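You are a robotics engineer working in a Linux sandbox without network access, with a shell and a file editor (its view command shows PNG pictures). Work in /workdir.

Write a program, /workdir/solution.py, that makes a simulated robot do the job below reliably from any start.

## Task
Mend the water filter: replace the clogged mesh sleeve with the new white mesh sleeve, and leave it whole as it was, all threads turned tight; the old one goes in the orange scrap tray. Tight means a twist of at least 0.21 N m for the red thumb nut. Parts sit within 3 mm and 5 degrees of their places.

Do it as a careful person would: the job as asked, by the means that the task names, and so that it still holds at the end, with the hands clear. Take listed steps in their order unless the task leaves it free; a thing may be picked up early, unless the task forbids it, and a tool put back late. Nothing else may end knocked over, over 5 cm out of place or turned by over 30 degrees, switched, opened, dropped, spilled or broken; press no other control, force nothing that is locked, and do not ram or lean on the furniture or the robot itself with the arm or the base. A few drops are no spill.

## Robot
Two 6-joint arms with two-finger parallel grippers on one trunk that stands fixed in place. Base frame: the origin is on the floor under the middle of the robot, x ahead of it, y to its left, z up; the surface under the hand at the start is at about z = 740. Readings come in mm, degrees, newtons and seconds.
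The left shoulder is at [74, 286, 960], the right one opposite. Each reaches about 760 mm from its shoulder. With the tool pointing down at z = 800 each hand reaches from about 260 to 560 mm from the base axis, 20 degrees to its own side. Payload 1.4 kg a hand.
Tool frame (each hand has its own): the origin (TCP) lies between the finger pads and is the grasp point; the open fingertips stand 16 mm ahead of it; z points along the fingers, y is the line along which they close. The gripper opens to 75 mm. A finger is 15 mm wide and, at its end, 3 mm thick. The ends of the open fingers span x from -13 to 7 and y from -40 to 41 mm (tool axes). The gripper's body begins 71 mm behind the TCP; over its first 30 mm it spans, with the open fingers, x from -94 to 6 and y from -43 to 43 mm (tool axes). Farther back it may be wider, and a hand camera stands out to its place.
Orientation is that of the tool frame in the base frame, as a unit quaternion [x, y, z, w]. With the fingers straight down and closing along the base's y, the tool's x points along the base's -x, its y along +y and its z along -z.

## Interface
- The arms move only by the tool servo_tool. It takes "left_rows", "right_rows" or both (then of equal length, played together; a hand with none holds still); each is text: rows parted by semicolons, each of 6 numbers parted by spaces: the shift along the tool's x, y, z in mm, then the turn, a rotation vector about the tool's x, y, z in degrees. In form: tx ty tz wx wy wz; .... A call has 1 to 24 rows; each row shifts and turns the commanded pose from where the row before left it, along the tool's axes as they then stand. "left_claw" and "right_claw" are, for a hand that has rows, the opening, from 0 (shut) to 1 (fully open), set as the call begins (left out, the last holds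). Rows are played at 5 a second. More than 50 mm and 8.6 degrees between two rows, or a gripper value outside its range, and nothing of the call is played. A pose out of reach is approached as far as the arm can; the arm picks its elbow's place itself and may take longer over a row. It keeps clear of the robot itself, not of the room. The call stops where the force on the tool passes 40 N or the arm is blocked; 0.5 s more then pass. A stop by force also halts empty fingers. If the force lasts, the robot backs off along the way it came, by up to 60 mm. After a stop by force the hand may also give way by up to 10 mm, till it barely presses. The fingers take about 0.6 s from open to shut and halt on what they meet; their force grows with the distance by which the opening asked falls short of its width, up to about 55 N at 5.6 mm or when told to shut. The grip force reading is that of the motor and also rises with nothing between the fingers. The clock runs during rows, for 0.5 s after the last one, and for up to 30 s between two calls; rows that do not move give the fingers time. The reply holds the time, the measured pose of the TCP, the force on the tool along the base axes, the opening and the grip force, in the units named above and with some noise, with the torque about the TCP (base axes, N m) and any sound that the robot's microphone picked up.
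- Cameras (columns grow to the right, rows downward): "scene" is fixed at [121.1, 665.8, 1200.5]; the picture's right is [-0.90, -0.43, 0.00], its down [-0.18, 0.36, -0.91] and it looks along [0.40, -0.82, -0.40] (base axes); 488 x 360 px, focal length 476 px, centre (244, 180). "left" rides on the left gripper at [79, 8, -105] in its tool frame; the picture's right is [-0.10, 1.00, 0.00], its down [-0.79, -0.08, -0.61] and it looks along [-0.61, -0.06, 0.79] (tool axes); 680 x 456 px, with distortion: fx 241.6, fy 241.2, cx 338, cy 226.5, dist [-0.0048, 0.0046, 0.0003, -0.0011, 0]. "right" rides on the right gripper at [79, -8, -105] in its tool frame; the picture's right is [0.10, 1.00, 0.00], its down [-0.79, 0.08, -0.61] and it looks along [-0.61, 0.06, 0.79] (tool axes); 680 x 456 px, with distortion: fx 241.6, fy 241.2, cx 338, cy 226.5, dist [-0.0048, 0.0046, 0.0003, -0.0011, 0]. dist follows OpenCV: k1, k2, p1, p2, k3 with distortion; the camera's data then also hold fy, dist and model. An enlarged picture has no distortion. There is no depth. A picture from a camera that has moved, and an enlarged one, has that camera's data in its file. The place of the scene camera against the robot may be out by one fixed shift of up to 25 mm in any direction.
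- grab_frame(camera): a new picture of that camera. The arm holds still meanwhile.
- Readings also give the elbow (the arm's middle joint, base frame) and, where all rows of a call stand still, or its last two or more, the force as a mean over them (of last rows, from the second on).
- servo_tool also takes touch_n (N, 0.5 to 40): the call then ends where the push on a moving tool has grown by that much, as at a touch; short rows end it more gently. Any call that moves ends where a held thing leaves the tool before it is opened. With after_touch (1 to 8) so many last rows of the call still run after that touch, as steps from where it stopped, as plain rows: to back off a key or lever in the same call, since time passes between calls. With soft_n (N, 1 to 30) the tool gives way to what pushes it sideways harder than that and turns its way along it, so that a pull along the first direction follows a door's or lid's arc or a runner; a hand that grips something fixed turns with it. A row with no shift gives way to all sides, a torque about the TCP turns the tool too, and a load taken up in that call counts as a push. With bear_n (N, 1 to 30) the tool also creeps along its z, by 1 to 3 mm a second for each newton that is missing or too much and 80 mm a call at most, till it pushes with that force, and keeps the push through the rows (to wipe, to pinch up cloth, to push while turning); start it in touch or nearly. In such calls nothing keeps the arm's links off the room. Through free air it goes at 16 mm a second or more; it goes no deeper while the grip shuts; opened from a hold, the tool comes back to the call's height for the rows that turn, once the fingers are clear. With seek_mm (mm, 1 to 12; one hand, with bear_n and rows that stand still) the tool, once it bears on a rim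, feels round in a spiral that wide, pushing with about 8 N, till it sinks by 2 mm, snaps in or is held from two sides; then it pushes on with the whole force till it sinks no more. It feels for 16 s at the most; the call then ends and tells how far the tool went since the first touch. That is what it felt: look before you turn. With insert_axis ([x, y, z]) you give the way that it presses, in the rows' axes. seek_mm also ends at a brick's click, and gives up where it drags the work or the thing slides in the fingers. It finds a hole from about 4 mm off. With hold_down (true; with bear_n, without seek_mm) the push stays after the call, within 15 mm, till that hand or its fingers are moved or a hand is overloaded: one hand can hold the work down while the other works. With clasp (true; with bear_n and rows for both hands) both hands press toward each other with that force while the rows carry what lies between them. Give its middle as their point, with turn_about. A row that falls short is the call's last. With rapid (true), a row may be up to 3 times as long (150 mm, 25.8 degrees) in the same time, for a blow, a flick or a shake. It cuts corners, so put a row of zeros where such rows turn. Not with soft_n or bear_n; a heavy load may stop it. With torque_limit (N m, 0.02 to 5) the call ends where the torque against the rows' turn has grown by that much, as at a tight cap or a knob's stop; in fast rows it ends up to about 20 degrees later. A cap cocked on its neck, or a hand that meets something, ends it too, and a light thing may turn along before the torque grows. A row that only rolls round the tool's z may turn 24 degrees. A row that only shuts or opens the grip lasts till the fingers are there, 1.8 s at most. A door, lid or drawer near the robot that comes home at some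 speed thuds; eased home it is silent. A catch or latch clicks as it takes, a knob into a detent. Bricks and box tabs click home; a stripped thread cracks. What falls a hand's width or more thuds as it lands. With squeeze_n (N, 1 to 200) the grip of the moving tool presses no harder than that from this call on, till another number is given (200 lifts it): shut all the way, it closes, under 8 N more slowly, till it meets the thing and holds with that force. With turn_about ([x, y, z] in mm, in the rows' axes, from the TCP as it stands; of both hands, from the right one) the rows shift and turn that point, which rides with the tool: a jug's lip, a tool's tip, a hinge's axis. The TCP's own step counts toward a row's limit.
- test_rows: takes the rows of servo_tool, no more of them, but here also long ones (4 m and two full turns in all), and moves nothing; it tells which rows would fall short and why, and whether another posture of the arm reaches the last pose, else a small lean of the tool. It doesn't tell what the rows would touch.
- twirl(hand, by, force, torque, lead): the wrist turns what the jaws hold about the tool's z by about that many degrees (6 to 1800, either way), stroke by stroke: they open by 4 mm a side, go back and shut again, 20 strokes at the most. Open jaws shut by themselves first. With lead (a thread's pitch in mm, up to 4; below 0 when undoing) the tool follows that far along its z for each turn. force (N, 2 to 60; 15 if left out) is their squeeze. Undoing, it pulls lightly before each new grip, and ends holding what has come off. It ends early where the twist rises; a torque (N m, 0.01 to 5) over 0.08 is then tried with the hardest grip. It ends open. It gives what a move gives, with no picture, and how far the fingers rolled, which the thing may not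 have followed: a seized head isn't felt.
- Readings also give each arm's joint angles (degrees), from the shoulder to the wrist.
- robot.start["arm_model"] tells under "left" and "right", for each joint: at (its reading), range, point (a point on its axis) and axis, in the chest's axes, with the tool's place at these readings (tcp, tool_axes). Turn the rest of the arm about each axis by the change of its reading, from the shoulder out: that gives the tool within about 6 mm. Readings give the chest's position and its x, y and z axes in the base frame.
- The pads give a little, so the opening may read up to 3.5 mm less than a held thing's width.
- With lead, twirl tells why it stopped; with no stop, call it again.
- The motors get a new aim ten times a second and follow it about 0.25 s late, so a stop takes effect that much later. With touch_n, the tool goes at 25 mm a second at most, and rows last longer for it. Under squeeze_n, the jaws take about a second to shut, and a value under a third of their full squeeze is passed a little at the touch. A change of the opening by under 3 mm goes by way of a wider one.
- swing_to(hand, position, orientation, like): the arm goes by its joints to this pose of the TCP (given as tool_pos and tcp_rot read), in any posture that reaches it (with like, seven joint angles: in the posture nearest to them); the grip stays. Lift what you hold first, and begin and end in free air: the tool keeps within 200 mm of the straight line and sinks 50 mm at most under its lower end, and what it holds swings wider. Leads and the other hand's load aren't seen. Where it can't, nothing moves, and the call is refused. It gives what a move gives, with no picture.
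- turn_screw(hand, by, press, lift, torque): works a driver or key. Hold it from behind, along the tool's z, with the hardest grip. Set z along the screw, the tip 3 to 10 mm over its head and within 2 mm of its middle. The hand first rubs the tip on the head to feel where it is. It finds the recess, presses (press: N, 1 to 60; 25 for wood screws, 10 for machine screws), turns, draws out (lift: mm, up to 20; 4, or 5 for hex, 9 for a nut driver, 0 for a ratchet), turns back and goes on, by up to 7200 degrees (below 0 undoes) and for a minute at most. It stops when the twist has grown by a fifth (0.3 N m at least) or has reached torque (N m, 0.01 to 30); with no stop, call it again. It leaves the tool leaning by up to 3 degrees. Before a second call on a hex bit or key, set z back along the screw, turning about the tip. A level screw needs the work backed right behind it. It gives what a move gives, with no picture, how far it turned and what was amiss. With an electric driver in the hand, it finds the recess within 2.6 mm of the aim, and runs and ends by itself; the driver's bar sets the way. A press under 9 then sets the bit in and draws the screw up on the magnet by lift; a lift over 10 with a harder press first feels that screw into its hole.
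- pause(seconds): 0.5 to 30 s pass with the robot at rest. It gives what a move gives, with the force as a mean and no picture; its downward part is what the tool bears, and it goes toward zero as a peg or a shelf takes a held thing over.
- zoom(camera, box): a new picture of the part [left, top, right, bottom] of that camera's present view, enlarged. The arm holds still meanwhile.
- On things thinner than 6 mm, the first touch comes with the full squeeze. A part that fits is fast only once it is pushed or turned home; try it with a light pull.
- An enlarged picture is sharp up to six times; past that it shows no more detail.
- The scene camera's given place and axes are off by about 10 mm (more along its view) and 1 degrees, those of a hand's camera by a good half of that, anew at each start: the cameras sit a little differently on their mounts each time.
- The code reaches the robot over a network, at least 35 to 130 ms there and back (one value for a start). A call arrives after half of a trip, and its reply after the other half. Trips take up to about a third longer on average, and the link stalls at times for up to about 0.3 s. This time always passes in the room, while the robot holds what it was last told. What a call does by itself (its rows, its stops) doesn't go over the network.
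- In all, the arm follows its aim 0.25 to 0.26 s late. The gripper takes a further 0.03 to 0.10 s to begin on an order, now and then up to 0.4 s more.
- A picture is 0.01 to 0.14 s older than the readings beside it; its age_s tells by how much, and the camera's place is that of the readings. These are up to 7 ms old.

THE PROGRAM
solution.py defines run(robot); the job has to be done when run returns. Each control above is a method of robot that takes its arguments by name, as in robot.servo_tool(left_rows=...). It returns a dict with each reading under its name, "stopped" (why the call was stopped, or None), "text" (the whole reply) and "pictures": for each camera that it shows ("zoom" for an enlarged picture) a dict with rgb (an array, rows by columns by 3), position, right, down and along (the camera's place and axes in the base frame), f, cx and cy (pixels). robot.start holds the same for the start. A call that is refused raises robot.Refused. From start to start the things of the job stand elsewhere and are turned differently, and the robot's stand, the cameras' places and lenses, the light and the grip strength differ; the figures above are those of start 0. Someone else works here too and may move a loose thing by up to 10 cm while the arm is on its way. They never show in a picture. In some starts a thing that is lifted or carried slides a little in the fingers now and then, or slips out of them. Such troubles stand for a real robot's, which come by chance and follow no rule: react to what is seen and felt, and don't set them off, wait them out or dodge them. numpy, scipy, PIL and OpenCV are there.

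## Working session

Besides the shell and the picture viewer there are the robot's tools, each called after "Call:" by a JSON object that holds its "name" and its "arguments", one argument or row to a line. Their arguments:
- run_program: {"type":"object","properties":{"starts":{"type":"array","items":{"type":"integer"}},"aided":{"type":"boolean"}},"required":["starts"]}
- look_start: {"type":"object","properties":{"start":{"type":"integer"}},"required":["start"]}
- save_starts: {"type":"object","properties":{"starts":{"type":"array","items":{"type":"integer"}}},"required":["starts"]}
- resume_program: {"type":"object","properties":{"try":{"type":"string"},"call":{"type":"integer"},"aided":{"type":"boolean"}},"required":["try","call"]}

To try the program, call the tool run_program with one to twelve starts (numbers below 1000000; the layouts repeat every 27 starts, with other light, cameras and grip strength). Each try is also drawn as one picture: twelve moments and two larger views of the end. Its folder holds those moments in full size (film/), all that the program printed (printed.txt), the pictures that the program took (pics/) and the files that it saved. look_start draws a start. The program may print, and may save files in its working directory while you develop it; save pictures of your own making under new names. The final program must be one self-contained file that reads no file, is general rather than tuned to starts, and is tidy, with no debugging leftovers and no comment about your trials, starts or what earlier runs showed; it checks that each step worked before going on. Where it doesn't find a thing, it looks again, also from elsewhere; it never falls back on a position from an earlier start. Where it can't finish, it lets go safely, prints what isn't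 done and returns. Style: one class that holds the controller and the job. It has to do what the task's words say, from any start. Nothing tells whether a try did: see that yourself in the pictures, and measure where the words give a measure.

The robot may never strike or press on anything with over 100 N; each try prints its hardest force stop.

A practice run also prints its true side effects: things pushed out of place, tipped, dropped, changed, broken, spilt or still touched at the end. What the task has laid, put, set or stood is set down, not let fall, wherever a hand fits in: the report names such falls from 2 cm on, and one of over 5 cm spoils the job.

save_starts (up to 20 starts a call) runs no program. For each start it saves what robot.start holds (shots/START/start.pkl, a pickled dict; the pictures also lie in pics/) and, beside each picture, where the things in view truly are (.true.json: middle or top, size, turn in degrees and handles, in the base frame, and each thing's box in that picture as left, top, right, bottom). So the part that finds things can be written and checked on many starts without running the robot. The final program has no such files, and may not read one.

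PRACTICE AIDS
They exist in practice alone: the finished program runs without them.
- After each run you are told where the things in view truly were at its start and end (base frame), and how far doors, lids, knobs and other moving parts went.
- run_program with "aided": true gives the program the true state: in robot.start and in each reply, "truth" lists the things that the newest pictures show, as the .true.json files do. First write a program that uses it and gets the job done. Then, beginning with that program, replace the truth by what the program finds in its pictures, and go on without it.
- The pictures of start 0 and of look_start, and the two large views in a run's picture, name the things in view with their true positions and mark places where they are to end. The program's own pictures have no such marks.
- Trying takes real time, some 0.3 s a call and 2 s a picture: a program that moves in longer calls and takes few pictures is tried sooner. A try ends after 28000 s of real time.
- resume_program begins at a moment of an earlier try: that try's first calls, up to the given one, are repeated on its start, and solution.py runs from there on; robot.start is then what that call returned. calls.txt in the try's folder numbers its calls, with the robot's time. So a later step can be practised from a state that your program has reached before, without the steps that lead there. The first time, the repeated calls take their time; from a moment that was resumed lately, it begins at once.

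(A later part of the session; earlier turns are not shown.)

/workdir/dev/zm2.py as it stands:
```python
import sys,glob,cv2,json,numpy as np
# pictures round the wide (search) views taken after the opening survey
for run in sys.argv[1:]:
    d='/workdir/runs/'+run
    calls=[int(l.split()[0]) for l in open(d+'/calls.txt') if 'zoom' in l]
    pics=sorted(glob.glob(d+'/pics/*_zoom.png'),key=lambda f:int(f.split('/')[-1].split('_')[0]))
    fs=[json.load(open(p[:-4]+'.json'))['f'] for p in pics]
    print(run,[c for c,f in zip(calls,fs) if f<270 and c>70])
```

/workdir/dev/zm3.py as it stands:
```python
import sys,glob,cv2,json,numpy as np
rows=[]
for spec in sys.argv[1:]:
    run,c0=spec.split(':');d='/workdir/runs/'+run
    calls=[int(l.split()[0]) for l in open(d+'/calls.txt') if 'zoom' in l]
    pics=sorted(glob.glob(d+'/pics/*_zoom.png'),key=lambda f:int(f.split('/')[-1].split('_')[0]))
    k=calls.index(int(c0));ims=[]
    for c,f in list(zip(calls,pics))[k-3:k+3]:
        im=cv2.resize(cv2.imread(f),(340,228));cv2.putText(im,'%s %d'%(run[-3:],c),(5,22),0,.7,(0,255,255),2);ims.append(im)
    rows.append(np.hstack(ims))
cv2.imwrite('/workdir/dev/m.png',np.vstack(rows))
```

View /workdir/dev/end0.png

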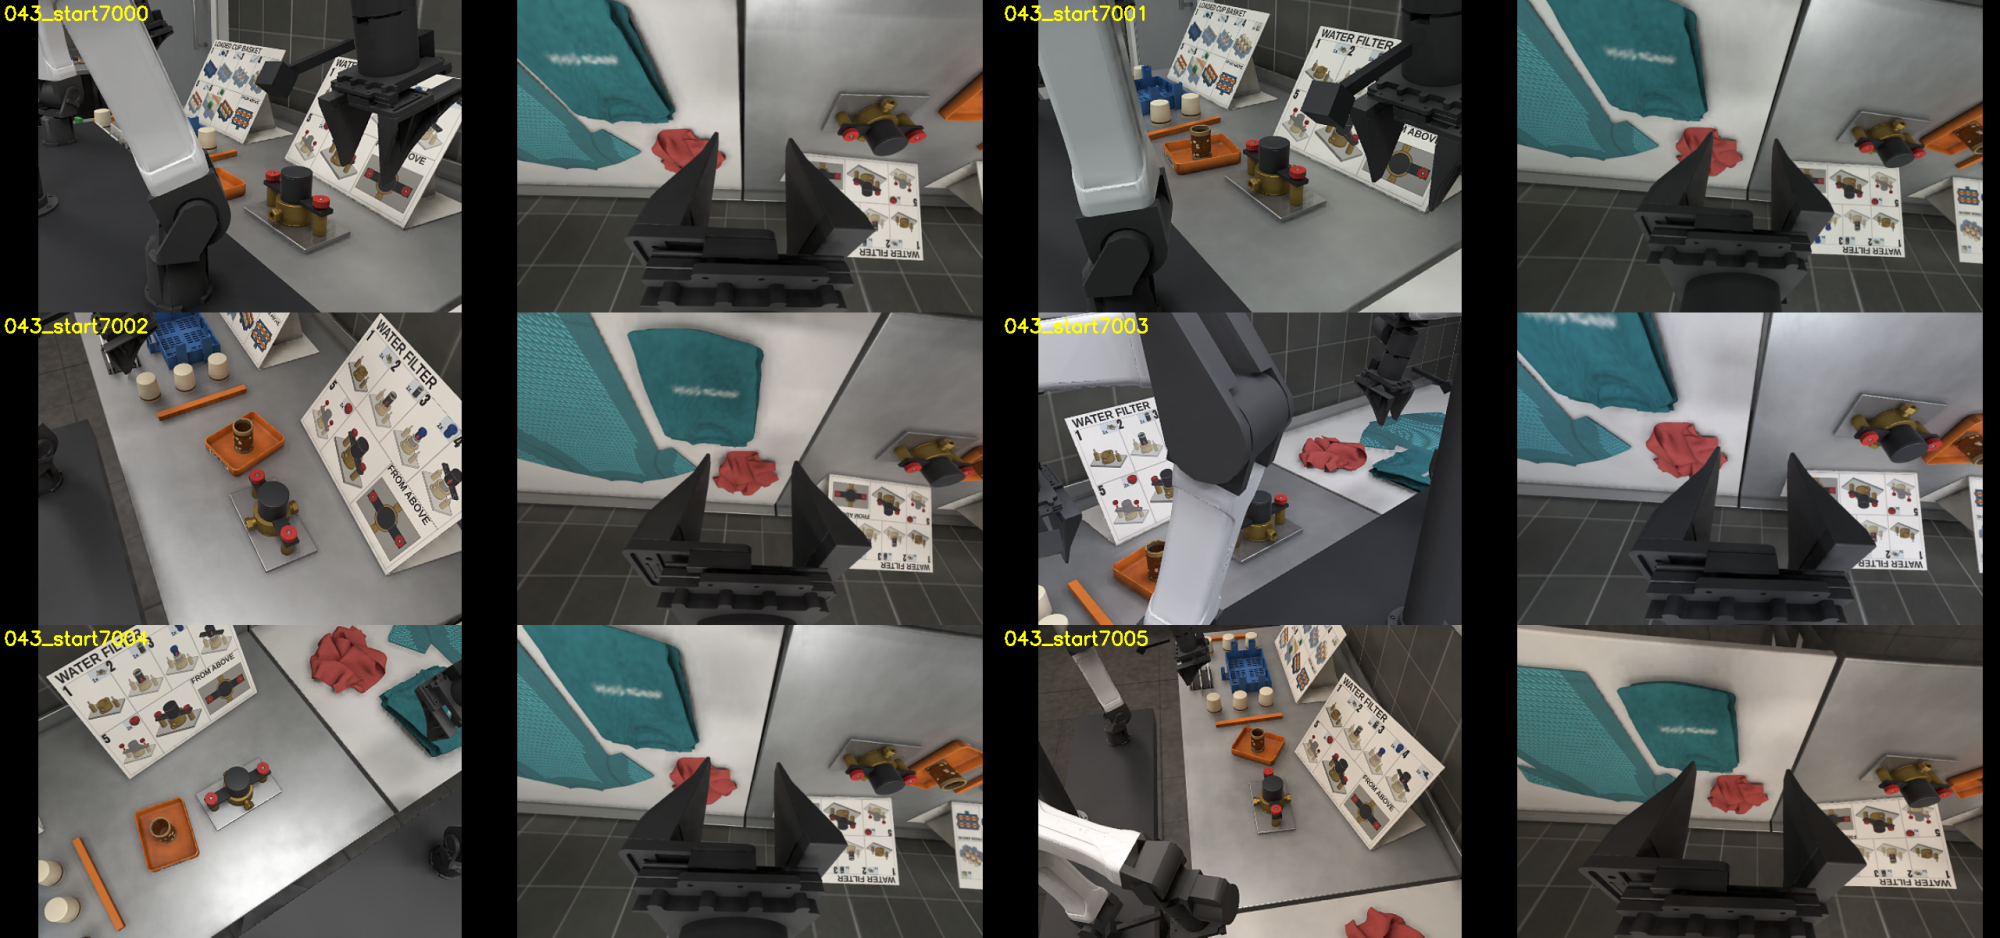

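View /workdir/dev/end1.png

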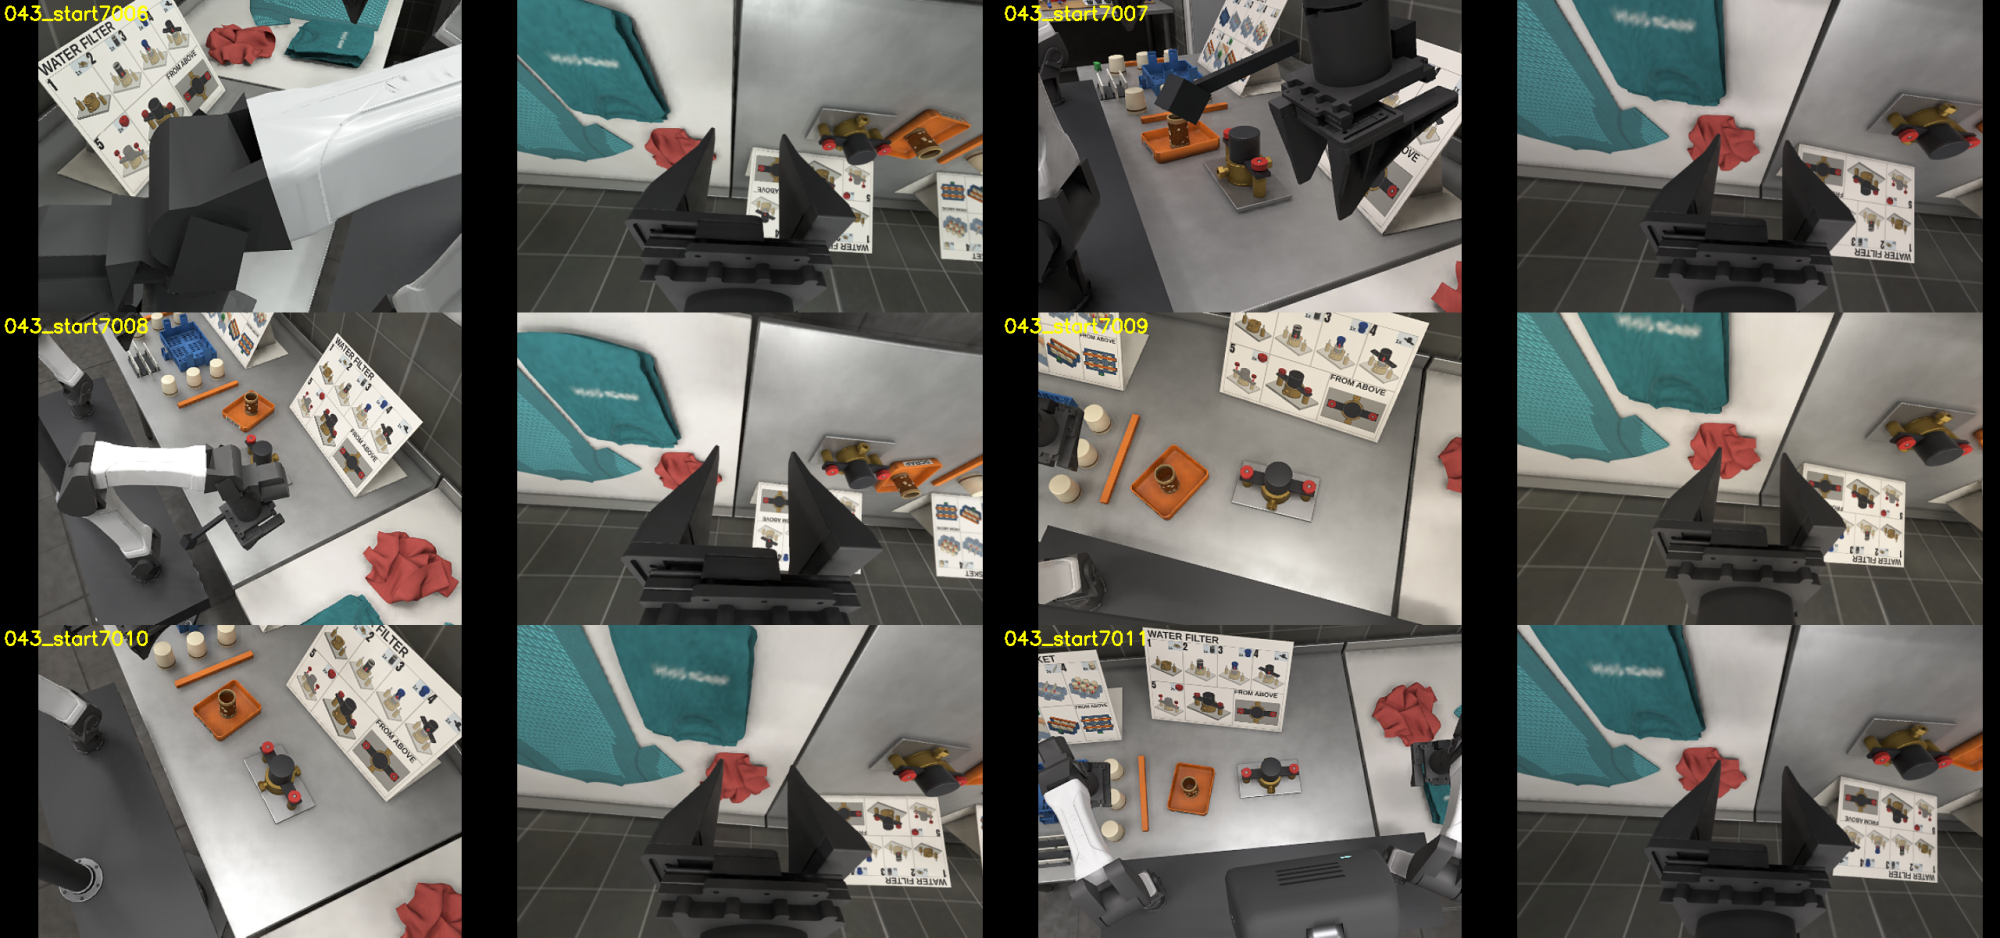

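```bash
cd /workdir; python3 dev/zm2.py 043_start7000 043_start7001 043_start7003 043_start7004 043_start7005 043_start7007 043_start7008 043_start7010; for s in 7000 7005 7008 7010; do ls runs/043_start$s/pics/*zoom.png | wc -l; grep -c zoom runs/043_start$s/calls.txt; done; cat runs/043_start7008/printed.txt; grep -il "thud" runs/043*/calls.txt
```

```text
043_start7000 [86, 141, 162, 185, 208]
043_start7001 [84, 139, 163, 185, 209, 414]
043_start7003 [85, 135, 142, 162, 181, 203, 227]
043_start7004 [87, 143, 168, 190, 214, 288, 295]
043_start7005 [108, 163, 185, 207, 230, 246, 249]
043_start7007 [87, 143, 165, 189, 212, 229]
043_start7008 [86, 142, 164, 186, 209, 255]
043_start7010 [84, 140, 163, 185, 207]
114
114
129
129
121
121
121
121
The strainer is not where it should be; looking for it.
The filter is mended.
```

View /workdir/runs/043_start7000/film.png

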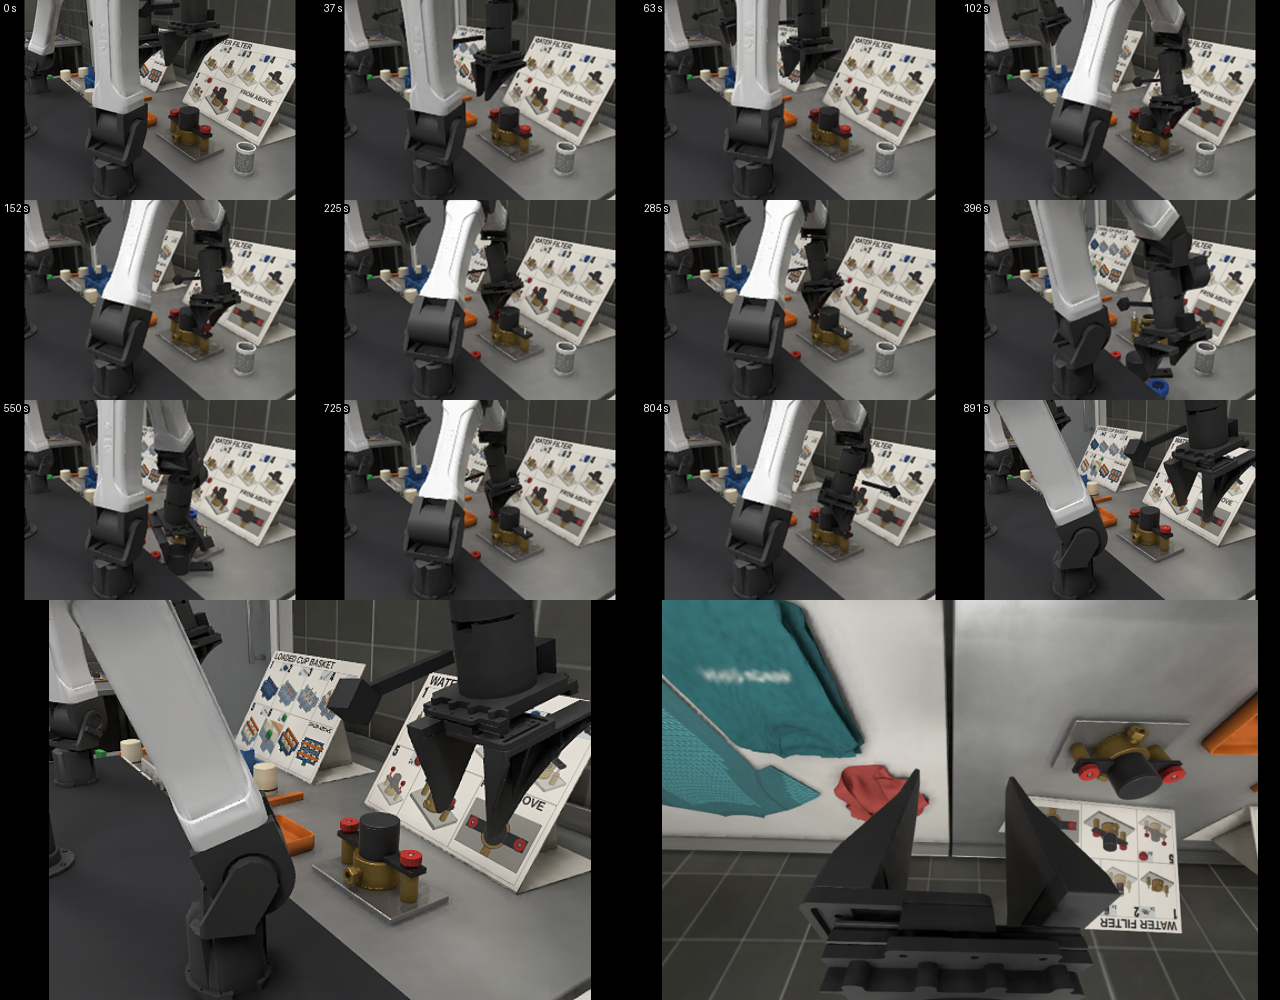

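```bash
cd /workdir; python3 dev/zm3.py 043_start7000:208 043_start7001:414 043_start7003:135 043_start7003:181 043_start7004:288 043_start7005:246 043_start7007:229 043_start7008:255; cp dev/m.png dev/m2.png
python3 - <<'EOF'
import glob
for s in (7003,7008,7010,7005):
    d='/workdir/runs/043_start%d'%s
    calls=[int(l.split()[0]) for l in open(d+'/calls.txt') if 'zoom' in l]
    print(s,[c for c in calls if c>(120 if s==7003 else 240)])
EOF
```

```text
7003 [130, 134, 135, 142, 143, 144, 145, 146, 147, 148, 151, 153, 162, 163, 164, 165, 166, 167, 170, 172, 176, 180, 181, 187, 191, 193, 197, 198, 202, 203, 209, 210, 216, 218, 222, 226, 227, 233, 238, 243, 247, 251, 252, 254, 255, 257, 258, 264, 265, 270, 271, 273, 274, 278, 282, 283, 288, 289, 294, 295, 301, 302, 306, 308, 312, 316, 317, 322, 323, 328, 329, 331, 332, 337, 338, 342, 343, 348, 349, 355, 356, 361, 362, 365, 366, 370, 374, 375, 378, 379, 381, 382, 421, 422, 427, 429, 430, 434, 438, 439, 442, 443, 448, 449, 453, 454, 494, 495]
7008 [243, 244, 249, 250, 255, 256, 257, 258, 259, 263, 264, 269, 270, 274, 278, 279, 282, 283, 289, 290, 295, 297, 301, 302, 306, 307, 309, 310, 316, 317, 321, 323, 327, 331, 332, 336, 337, 339, 340, 343, 344, 350, 351, 356, 358, 362, 366, 367, 371, 372, 525, 526, 531, 533, 537, 541, 542, 544, 545, 585, 586]
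7010 [244, 245, 250, 251, 254, 255, 259, 263, 264, 266, 267, 273, 274, 277, 279, 283, 284, 288, 289, 292, 293, 299, 300, 304, 307, 311, 316, 317, 322, 323, 325, 326, 331, 332, 338, 339, 344, 345, 349, 353, 357, 358, 361, 362, 401, 402, 408, 409, 414, 415, 419, 423, 424, 429, 430, 435, 436, 439, 440, 533, 534]
7005 [241, 246, 249, 250, 251, 254, 255, 258, 259, 263, 267, 268, 271, 272, 278, 279, 283, 284, 287, 288, 292, 296, 297, 301, 302, 308, 309, 312, 314, 318, 319, 323, 324, 327, 328, 334, 335, 339, 341, 345, 349, 350, 355, 356, 360, 361, 363, 364, 369, 370, 374, 375, 381, 382, 387, 390, 394, 398, 399, 403, 404, 457, 458, 463, 464, 467, 471, 475, 476, 479, 480, 483, 484, 536, 537]
```

View /workdir/dev/m2.png

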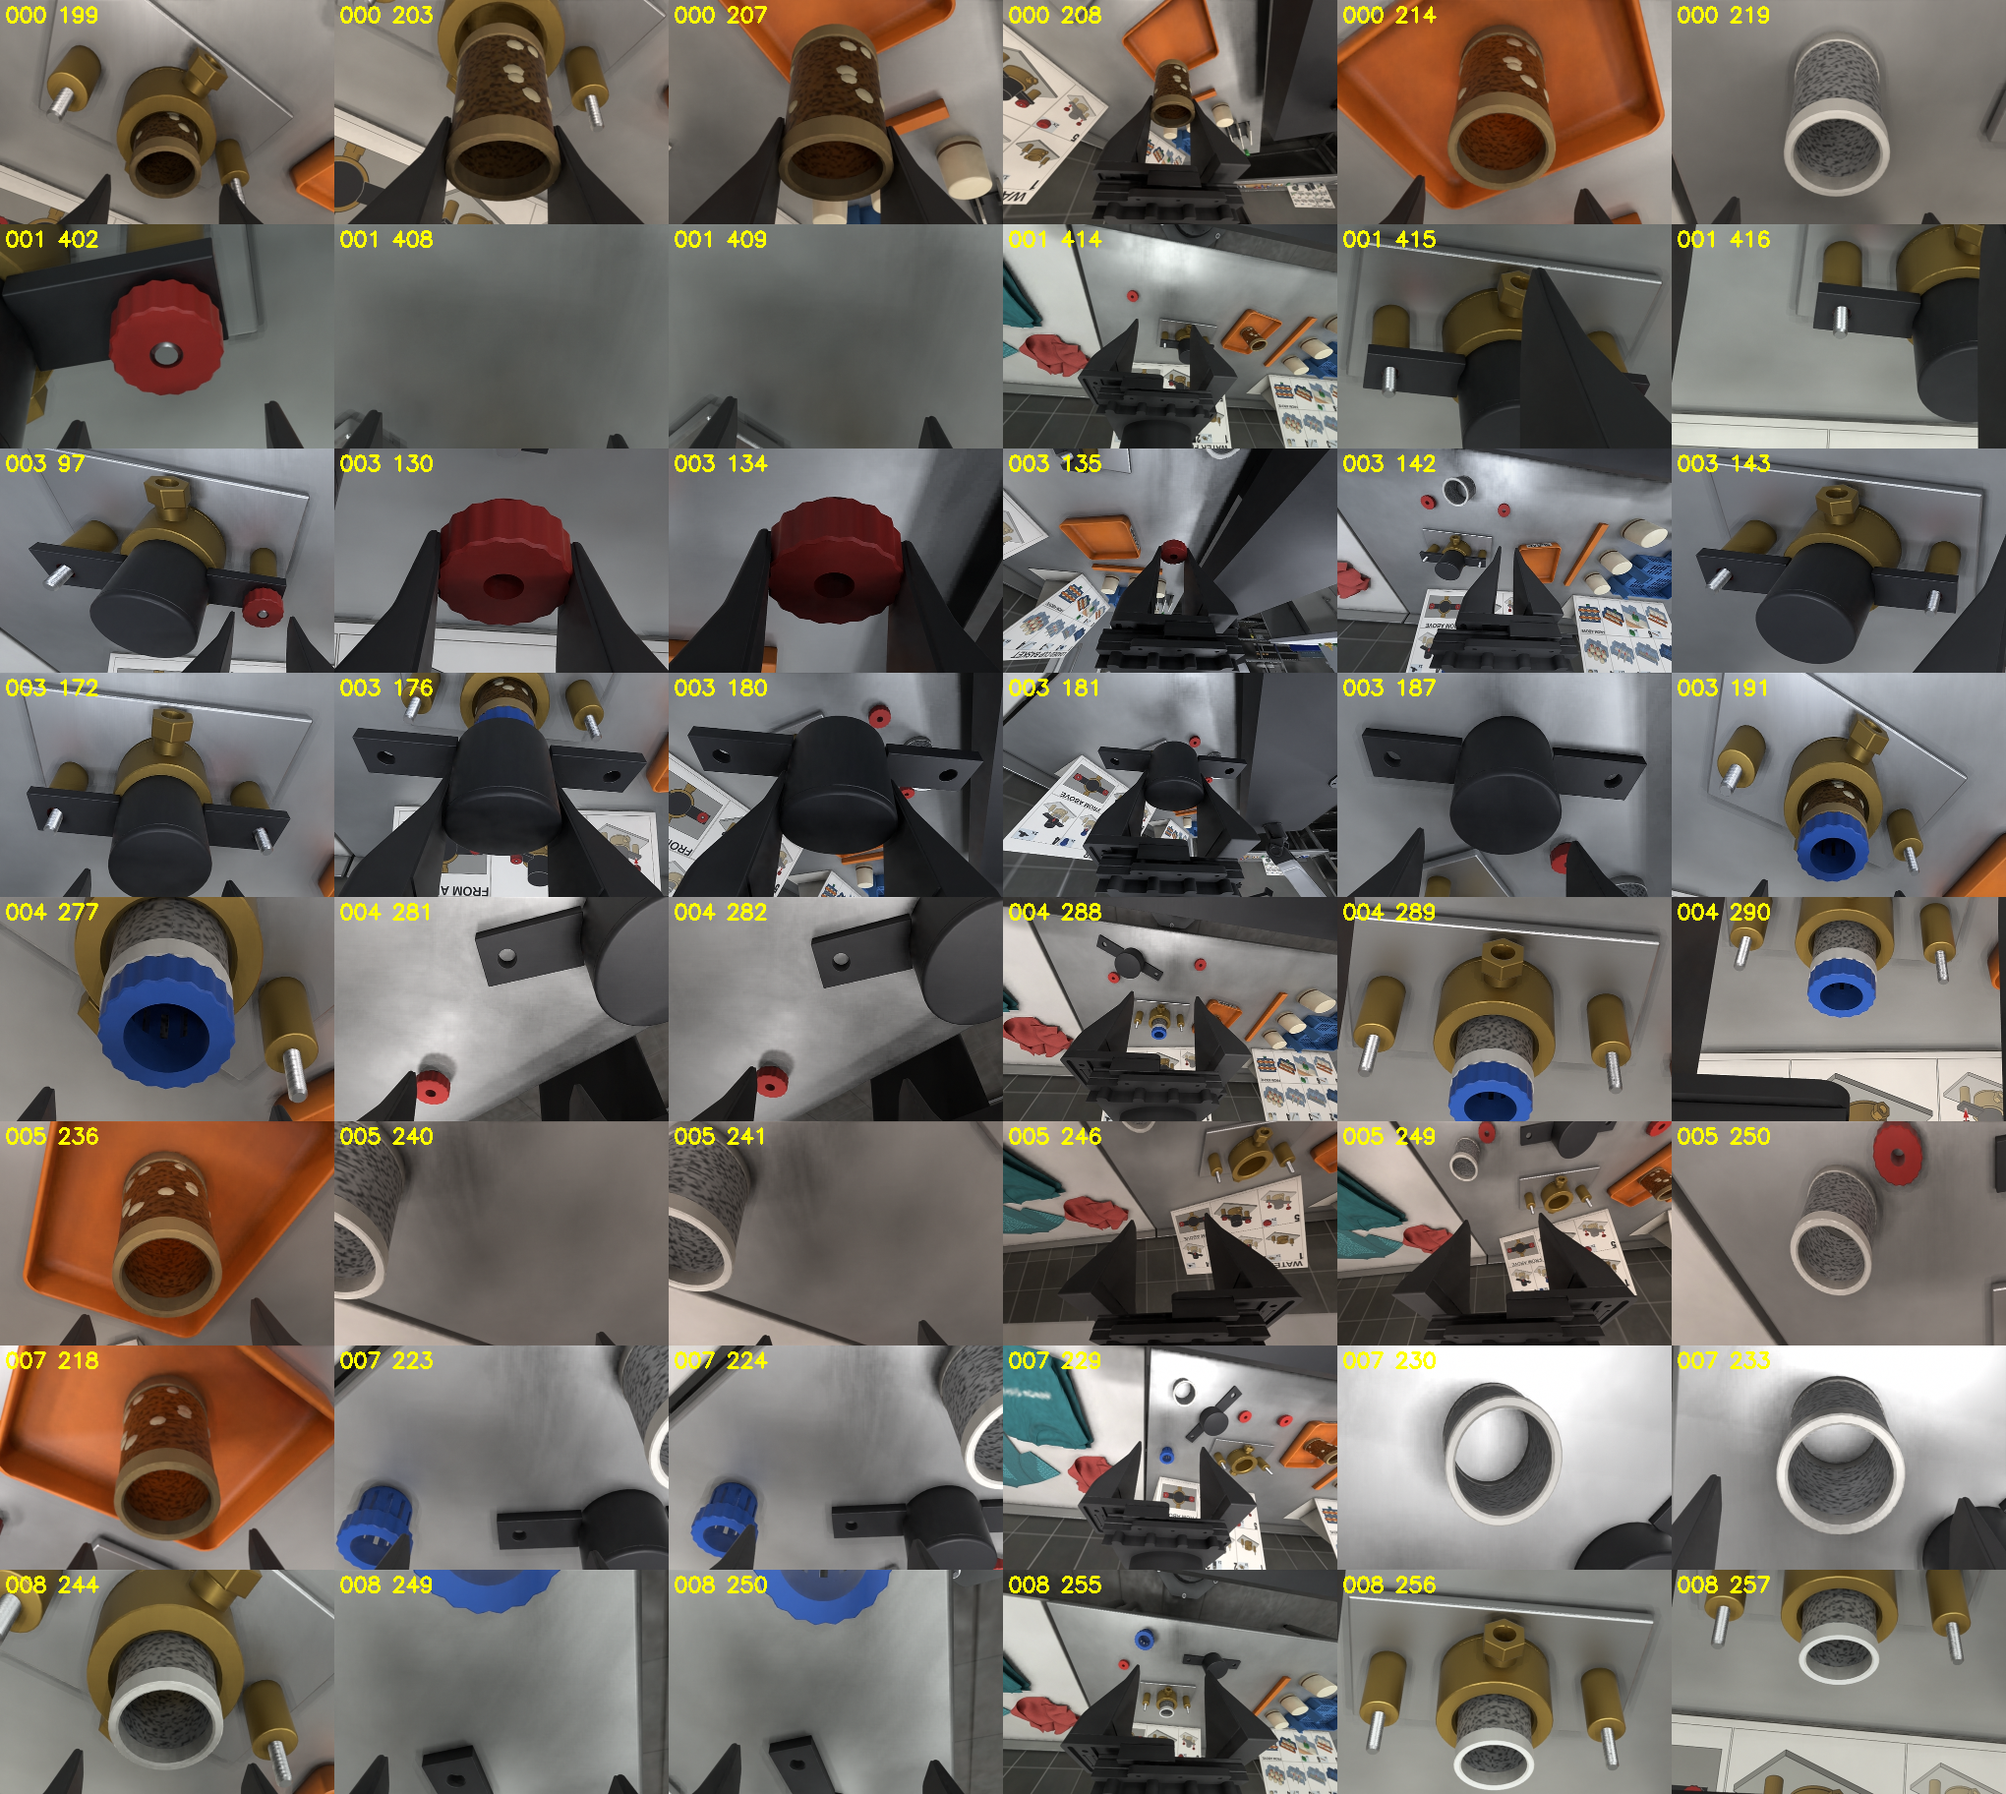

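```bash
cd /workdir; python3 dev/zm3.py 043_start7003:153 043_start7003:166 043_start7008:525 043_start7008:585 043_start7010:402 043_start7010:440 2>&1 | tail -1
cat > dev/zm5.py <<'EOF'
import sys,glob,cv2,numpy as np
ims=[]
for spec in sys.argv[2:]:
    s,c=spec.split(':');d=glob.glob('/workdir/runs/04[3-9]_start'+s)[0]
    calls=[int(l.split()[0]) for l in open(d+'/calls.txt') if 'zoom' in l]
    pics=sorted(glob.glob(d+'/pics/*_zoom.png'),key=lambda f:int(f.split('/')[-1].split('_')[0]))
    im=cv2.resize(cv2.imread(pics[calls.index(int(c))]),(500,335));cv2.putText(im,spec,(5,22),0,.7,(0,255,255),2);ims.append(im)
n=int(sys.argv[1])
while len(ims)%n: ims.append(ims[0]*0)
cv2.imwrite('/workdir/dev/m.png',np.vstack([np.hstack(ims[i:i+n]) for i in range(0,len(ims),n)]))
EOF
python3 dev/zm5.py 4 7003:151 7003:153 7003:162 7003:164 7008:526 7008:586 7010:402 7010:534
sed -n 148,162p runs/043_start7003/calls.txt | tr '\n' ';'; echo; sed -n 372,526p runs/043_start7008/calls.txt | awk '{printf "%s:%.1f%s ", $1, $2-p, substr($4,1,2)=="sw"?"S":""; p=$2}'; echo; echo; sed -n 545,586p runs/043_start7008/calls.txt | awk '{printf "%s:%.1f%s ", $1, $2-p, substr($4,1,2)=="sw"?"S":""; p=$2}'; echo; echo; sed -n 440,534p runs/043_start7010/calls.txt | awk '{printf "%s:%.1f%s ", $1, $2-p, substr($4,1,2)=="sw"?"S":""; p=$2}'; echo; grep -h twists runs/03[3-9]*/marks.txt runs/04[01]*/marks.txt | grep True | awk '{print $4}' | sort -n | awk '{a[NR]=$1} END{print NR, a[1],a[2],a[int(NR/2)],a[NR-2],a[NR-1],a[NR]}'; grep -c "twists.*False" runs/03[3-9]*/marks.txt runs/04[01]*/marks.txt | grep -v ":0"
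```

```text
ValueError: all the input array dimensions except for the concatenation axis must match exactly, but along dimension 1, the array at index 0 has size 2040 and the array at index 3 has size 1700
148 314.0 s zoom;149 318.7 s servo_tool;150 319.5 s swing_to;151 319.6 s zoom;152 321.7 s servo_tool;153 321.8 s zoom;154 324.3 s servo_tool;155 325.7 s servo_tool;156 328.6 s servo_tool;157 329.7 s servo_tool;158 331.4 s servo_tool;159 332.1 s swing_to;160 333.8 s servo_tool;161 334.6 s swing_to;162 334.6 s zoom;
372:637.8 373:2.1 374:1.3 375:2.6 376:2.0 377:0.8S 378:1.5 379:0.9 380:0.8 381:0.9 382:0.8 383:0.8 384:0.8 385:3.2 386:5.0 387:3.5 388:5.9 389:3.4 390:0.9S 391:5.4 392:3.6 393:5.0 394:3.5 395:5.0 396:3.5 397:0.8S 398:5.8 399:3.6 400:4.6 401:3.5 402:5.0 403:3.4 404:0.9S 405:5.1 406:3.6 407:2.0 408:2.7 409:0.8S 410:1.4 411:0.9 412:0.8 413:0.9 414:0.8 415:0.8 416:1.1 417:2.8 418:1.5 419:2.5 420:0.8S 421:1.5 422:0.8 423:1.0 424:0.8 425:0.9 426:0.8 427:0.9 428:3.1 429:0.8S 430:2.0 431:2.8 432:0.8S 433:1.4 434:0.9 435:0.8 436:0.8 437:0.9 438:0.8 439:0.9 440:3.0 441:1.6 442:2.7 443:0.8S 444:1.4 445:0.9 446:0.8 447:0.8 448:1.1 449:0.8 450:0.8 451:3.2 452:1.4 453:2.5 454:0.8S 455:1.5 456:0.9 457:0.8 458:0.9 459:0.8 460:0.8 461:0.9 462:3.1 463:0.9S 464:1.5 465:2.7 466:0.8S 467:1.4 468:0.9 469:0.8 470:0.8 471:0.9 472:0.8 473:0.9 474:3.0 475:2.0 476:2.6 477:0.8S 478:1.5 479:0.8 480:0.8 481:0.9 482:0.8 483:0.8 484:0.9 485:3.2 486:2.3 487:2.7 488:0.8S 489:1.4 490:0.9 491:0.8 492:0.9 493:1.0 494:0.8 495:0.8 496:3.1 497:0.8S 498:1.5 499:2.7 500:0.8S 501:1.5 502:0.8 503:0.8 504:0.9 505:0.8 506:0.8 507:0.8 508:3.0 509:1.4 510:2.7 511:0.8S 512:1.5 513:0.9 514:0.9 515:0.8 516:0.8 517:0.9 518:0.8 519:0.8 520:0.9 521:0.8 522:1.0 523:1.8 524:1.9 525:0.1 526:0.2 

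545:918.9 546:2.1 547:1.2 548:2.0 549:3.7 550:4.9 551:3.4 552:5.4 553:3.8 554:0.8S 555:5.4 556:3.4 557:5.3 558:3.6 559:5.7 560:3.6 561:0.9S 562:5.2 563:3.6 564:5.7 565:3.6 566:6.1 567:3.6 568:0.9S 569:8.8 570:2.0 571:3.5 572:3.6 573:2.3 574:0.8S 575:1.5 576:0.8 577:0.8 578:0.9 579:0.8 580:0.8 581:0.9 582:0.8 583:1.7 584:1.6 585:0.1 586:0.2 

440:802.9 441:2.1 442:1.2 443:1.8 444:1.5 445:0.9S 446:1.4 447:0.8 448:0.8 449:0.8 450:0.8 451:0.8 452:0.8 453:3.1 454:5.2 455:3.6 456:5.3 457:3.7 458:0.8S 459:6.4 460:3.7 461:6.1 462:3.6 463:5.6 464:3.6 465:0.8S 466:5.3 467:3.4 468:5.7 469:3.6 470:5.7 471:3.6 472:0.8S 473:1.7 474:2.6 475:0.8S 476:1.4 477:0.9 478:0.8 479:0.8 480:0.8 481:0.8 482:0.8 483:3.2 484:1.7 485:2.4 486:0.8S 487:1.4 488:0.8 489:0.8 490:0.8 491:0.9 492:0.8 493:0.8 494:3.0 495:3.4 496:2.6 497:0.8S 498:1.4 499:1.0 500:0.8 501:0.8 502:0.8 503:0.8 504:0.8 505:3.0 506:0.9S 507:3.1 508:2.5 509:0.8S 510:1.4 511:0.8 512:0.8 513:0.8 514:0.8 515:0.8 516:0.8 517:3.3 518:7.4 519:1.4 520:0.8S 521:1.4 522:0.8 523:0.8 524:0.9 525:0.8 526:0.8 527:0.9 528:0.9 529:0.8 530:0.8 531:1.6 532:1.6 533:0.1 534:0.2 
83 0.00 0.00 0.05 0.10 0.11 0.11
runs/033_start209/marks.txt:3
runs/033_start211/marks.txt:2
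runs/033_start214/marks.txt:2
runs/033_start216/marks.txt:9
runs/033_start218/marks.txt:6
runs/035_start5231/marks.txt:1
runs/035_start5236/marks.txt:3
runs/035_start5238/marks.txt:8
runs/035_start5240/marks.txt:2
runs/036_start5247/marks.txt:1
runs/036_start5253/marks.txt:9
runs/040_start6014/marks.txt:1
runs/040_start6023/marks.txt:2
runs/041_start6026/marks.txt:1
```

View /workdir/dev/m.png

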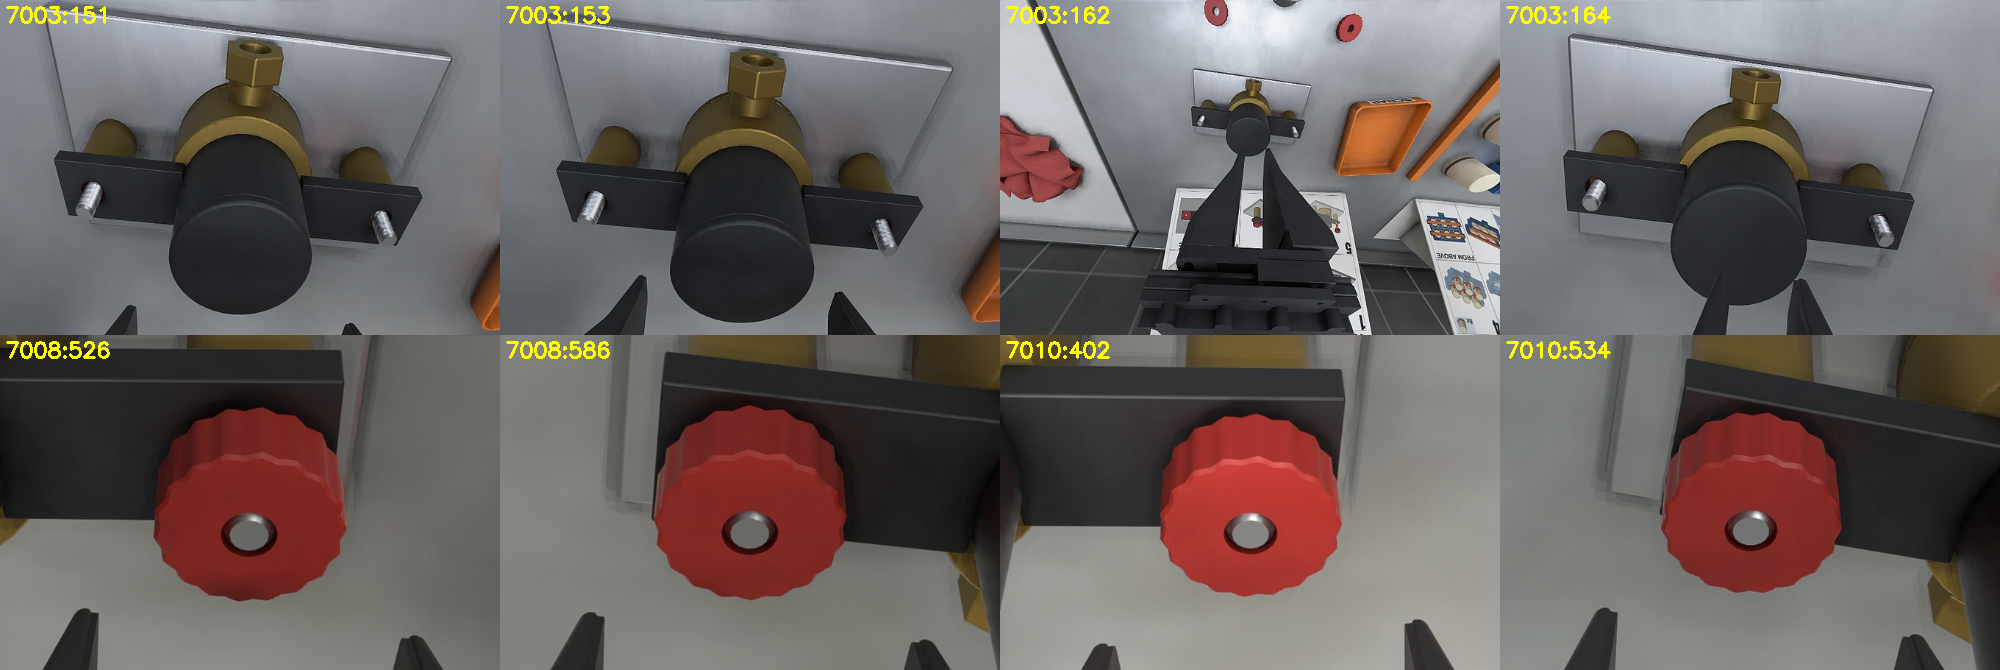

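```bash
cd /workdir; cmp solution.py runs/043_start7000/solution.py && echo same; grep -n "#" solution.py | grep -v -- "-----" | cut -c1-140; grep -n "^class \|^def run\|print(" solution.py; awk 'length>120' solution.py | wc -l
python3 - <<'EOF'
import ast,re
s=open('/workdir/solution.py').read();t=ast.parse(s)
names=[n.name for n in ast.walk(t) if isinstance(n,ast.FunctionDef)]+[x.id for n in t.body if isinstance(n,ast.Assign) for x in n.targets if isinstance(x,ast.Name)]
print('unused:',[n for n in names if len(re.findall(r'\b%s\b'%n,s))<2])
EOF
```

```text
same
428:JOINTS = [0, 1, 3, 4, 5, 6]  # the joints that move, of the seven that are read
430:PIVOT = pose((400, 0, TABLE))  # the middle of the work area
434:# For each joint: how far friction keeps it behind its order, how far it sags, and the play in its gear.
439:# How far an arm's stand, joint readings and camera mount may be off, and how much a sighting strays besides.
443:# The hand in the tool's frame: its outline as its camera sees it, and a finger's (z, back, thickness).
449:SLAB = [block("black", (-110, -430, 810), (168, 430, 895))]  # what the arms stand on
452:STEEP = 37  # the hand's greatest tilt, for what has tipped over or stands close to the robot
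455:FEELERS = [(0, 0), (0, 0), (-1.3, 0), (1.3, 0), (0, 1.3), (0, -1.3)]  # aims for a part that won't go in
456:SURE = 0.55  # the share of its edges that a thing has to show
457:TIPPED = 14  # the lean from which a part no longer counts as standing
458:COCKED = (25, 45, 70)  # leans at which a falling part may be caught on the filter
463:# Tints against the steel of the table.
470:THREAD = 7.6  # how far above its seat a nut leaves its thread
471:TIGHT = 0.42  # N m: the twist asked for, and a margin for the wrist's friction
487:# A part is held at the height grip, that far (depth) ahead of the TCP. On its way down to its seat
488:# it has to pass something narrow at each of the heights in gates. It may end off centre by play.
489:# After a fall it may come to rest at one of the leans.
506:# Each thing's kind, and its seat in the filter's frame.
981:        # Of so many ways to lie, one matches almost anything a little.
1326:        # Joints that still lean into their friction would sink as the fingers meet the part.
1504:        # Each further try keeps less of a margin to what is allowed.
1576:            # A nut that has left its thread can jam on the stud.
1803:                    # Once the old sleeve is out, the filter can be put together wherever that has got to.
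682:class Job:
1762:                print("The %s is not where it should be; looking for it." % missing)
1808:            print("Stopped: %s." % error)
1809:        print("Not done: %s." % ", ".join(undone) if undone else "The filter is mended.")
1814:def run(robot):
0
unused: ['__init__']
```

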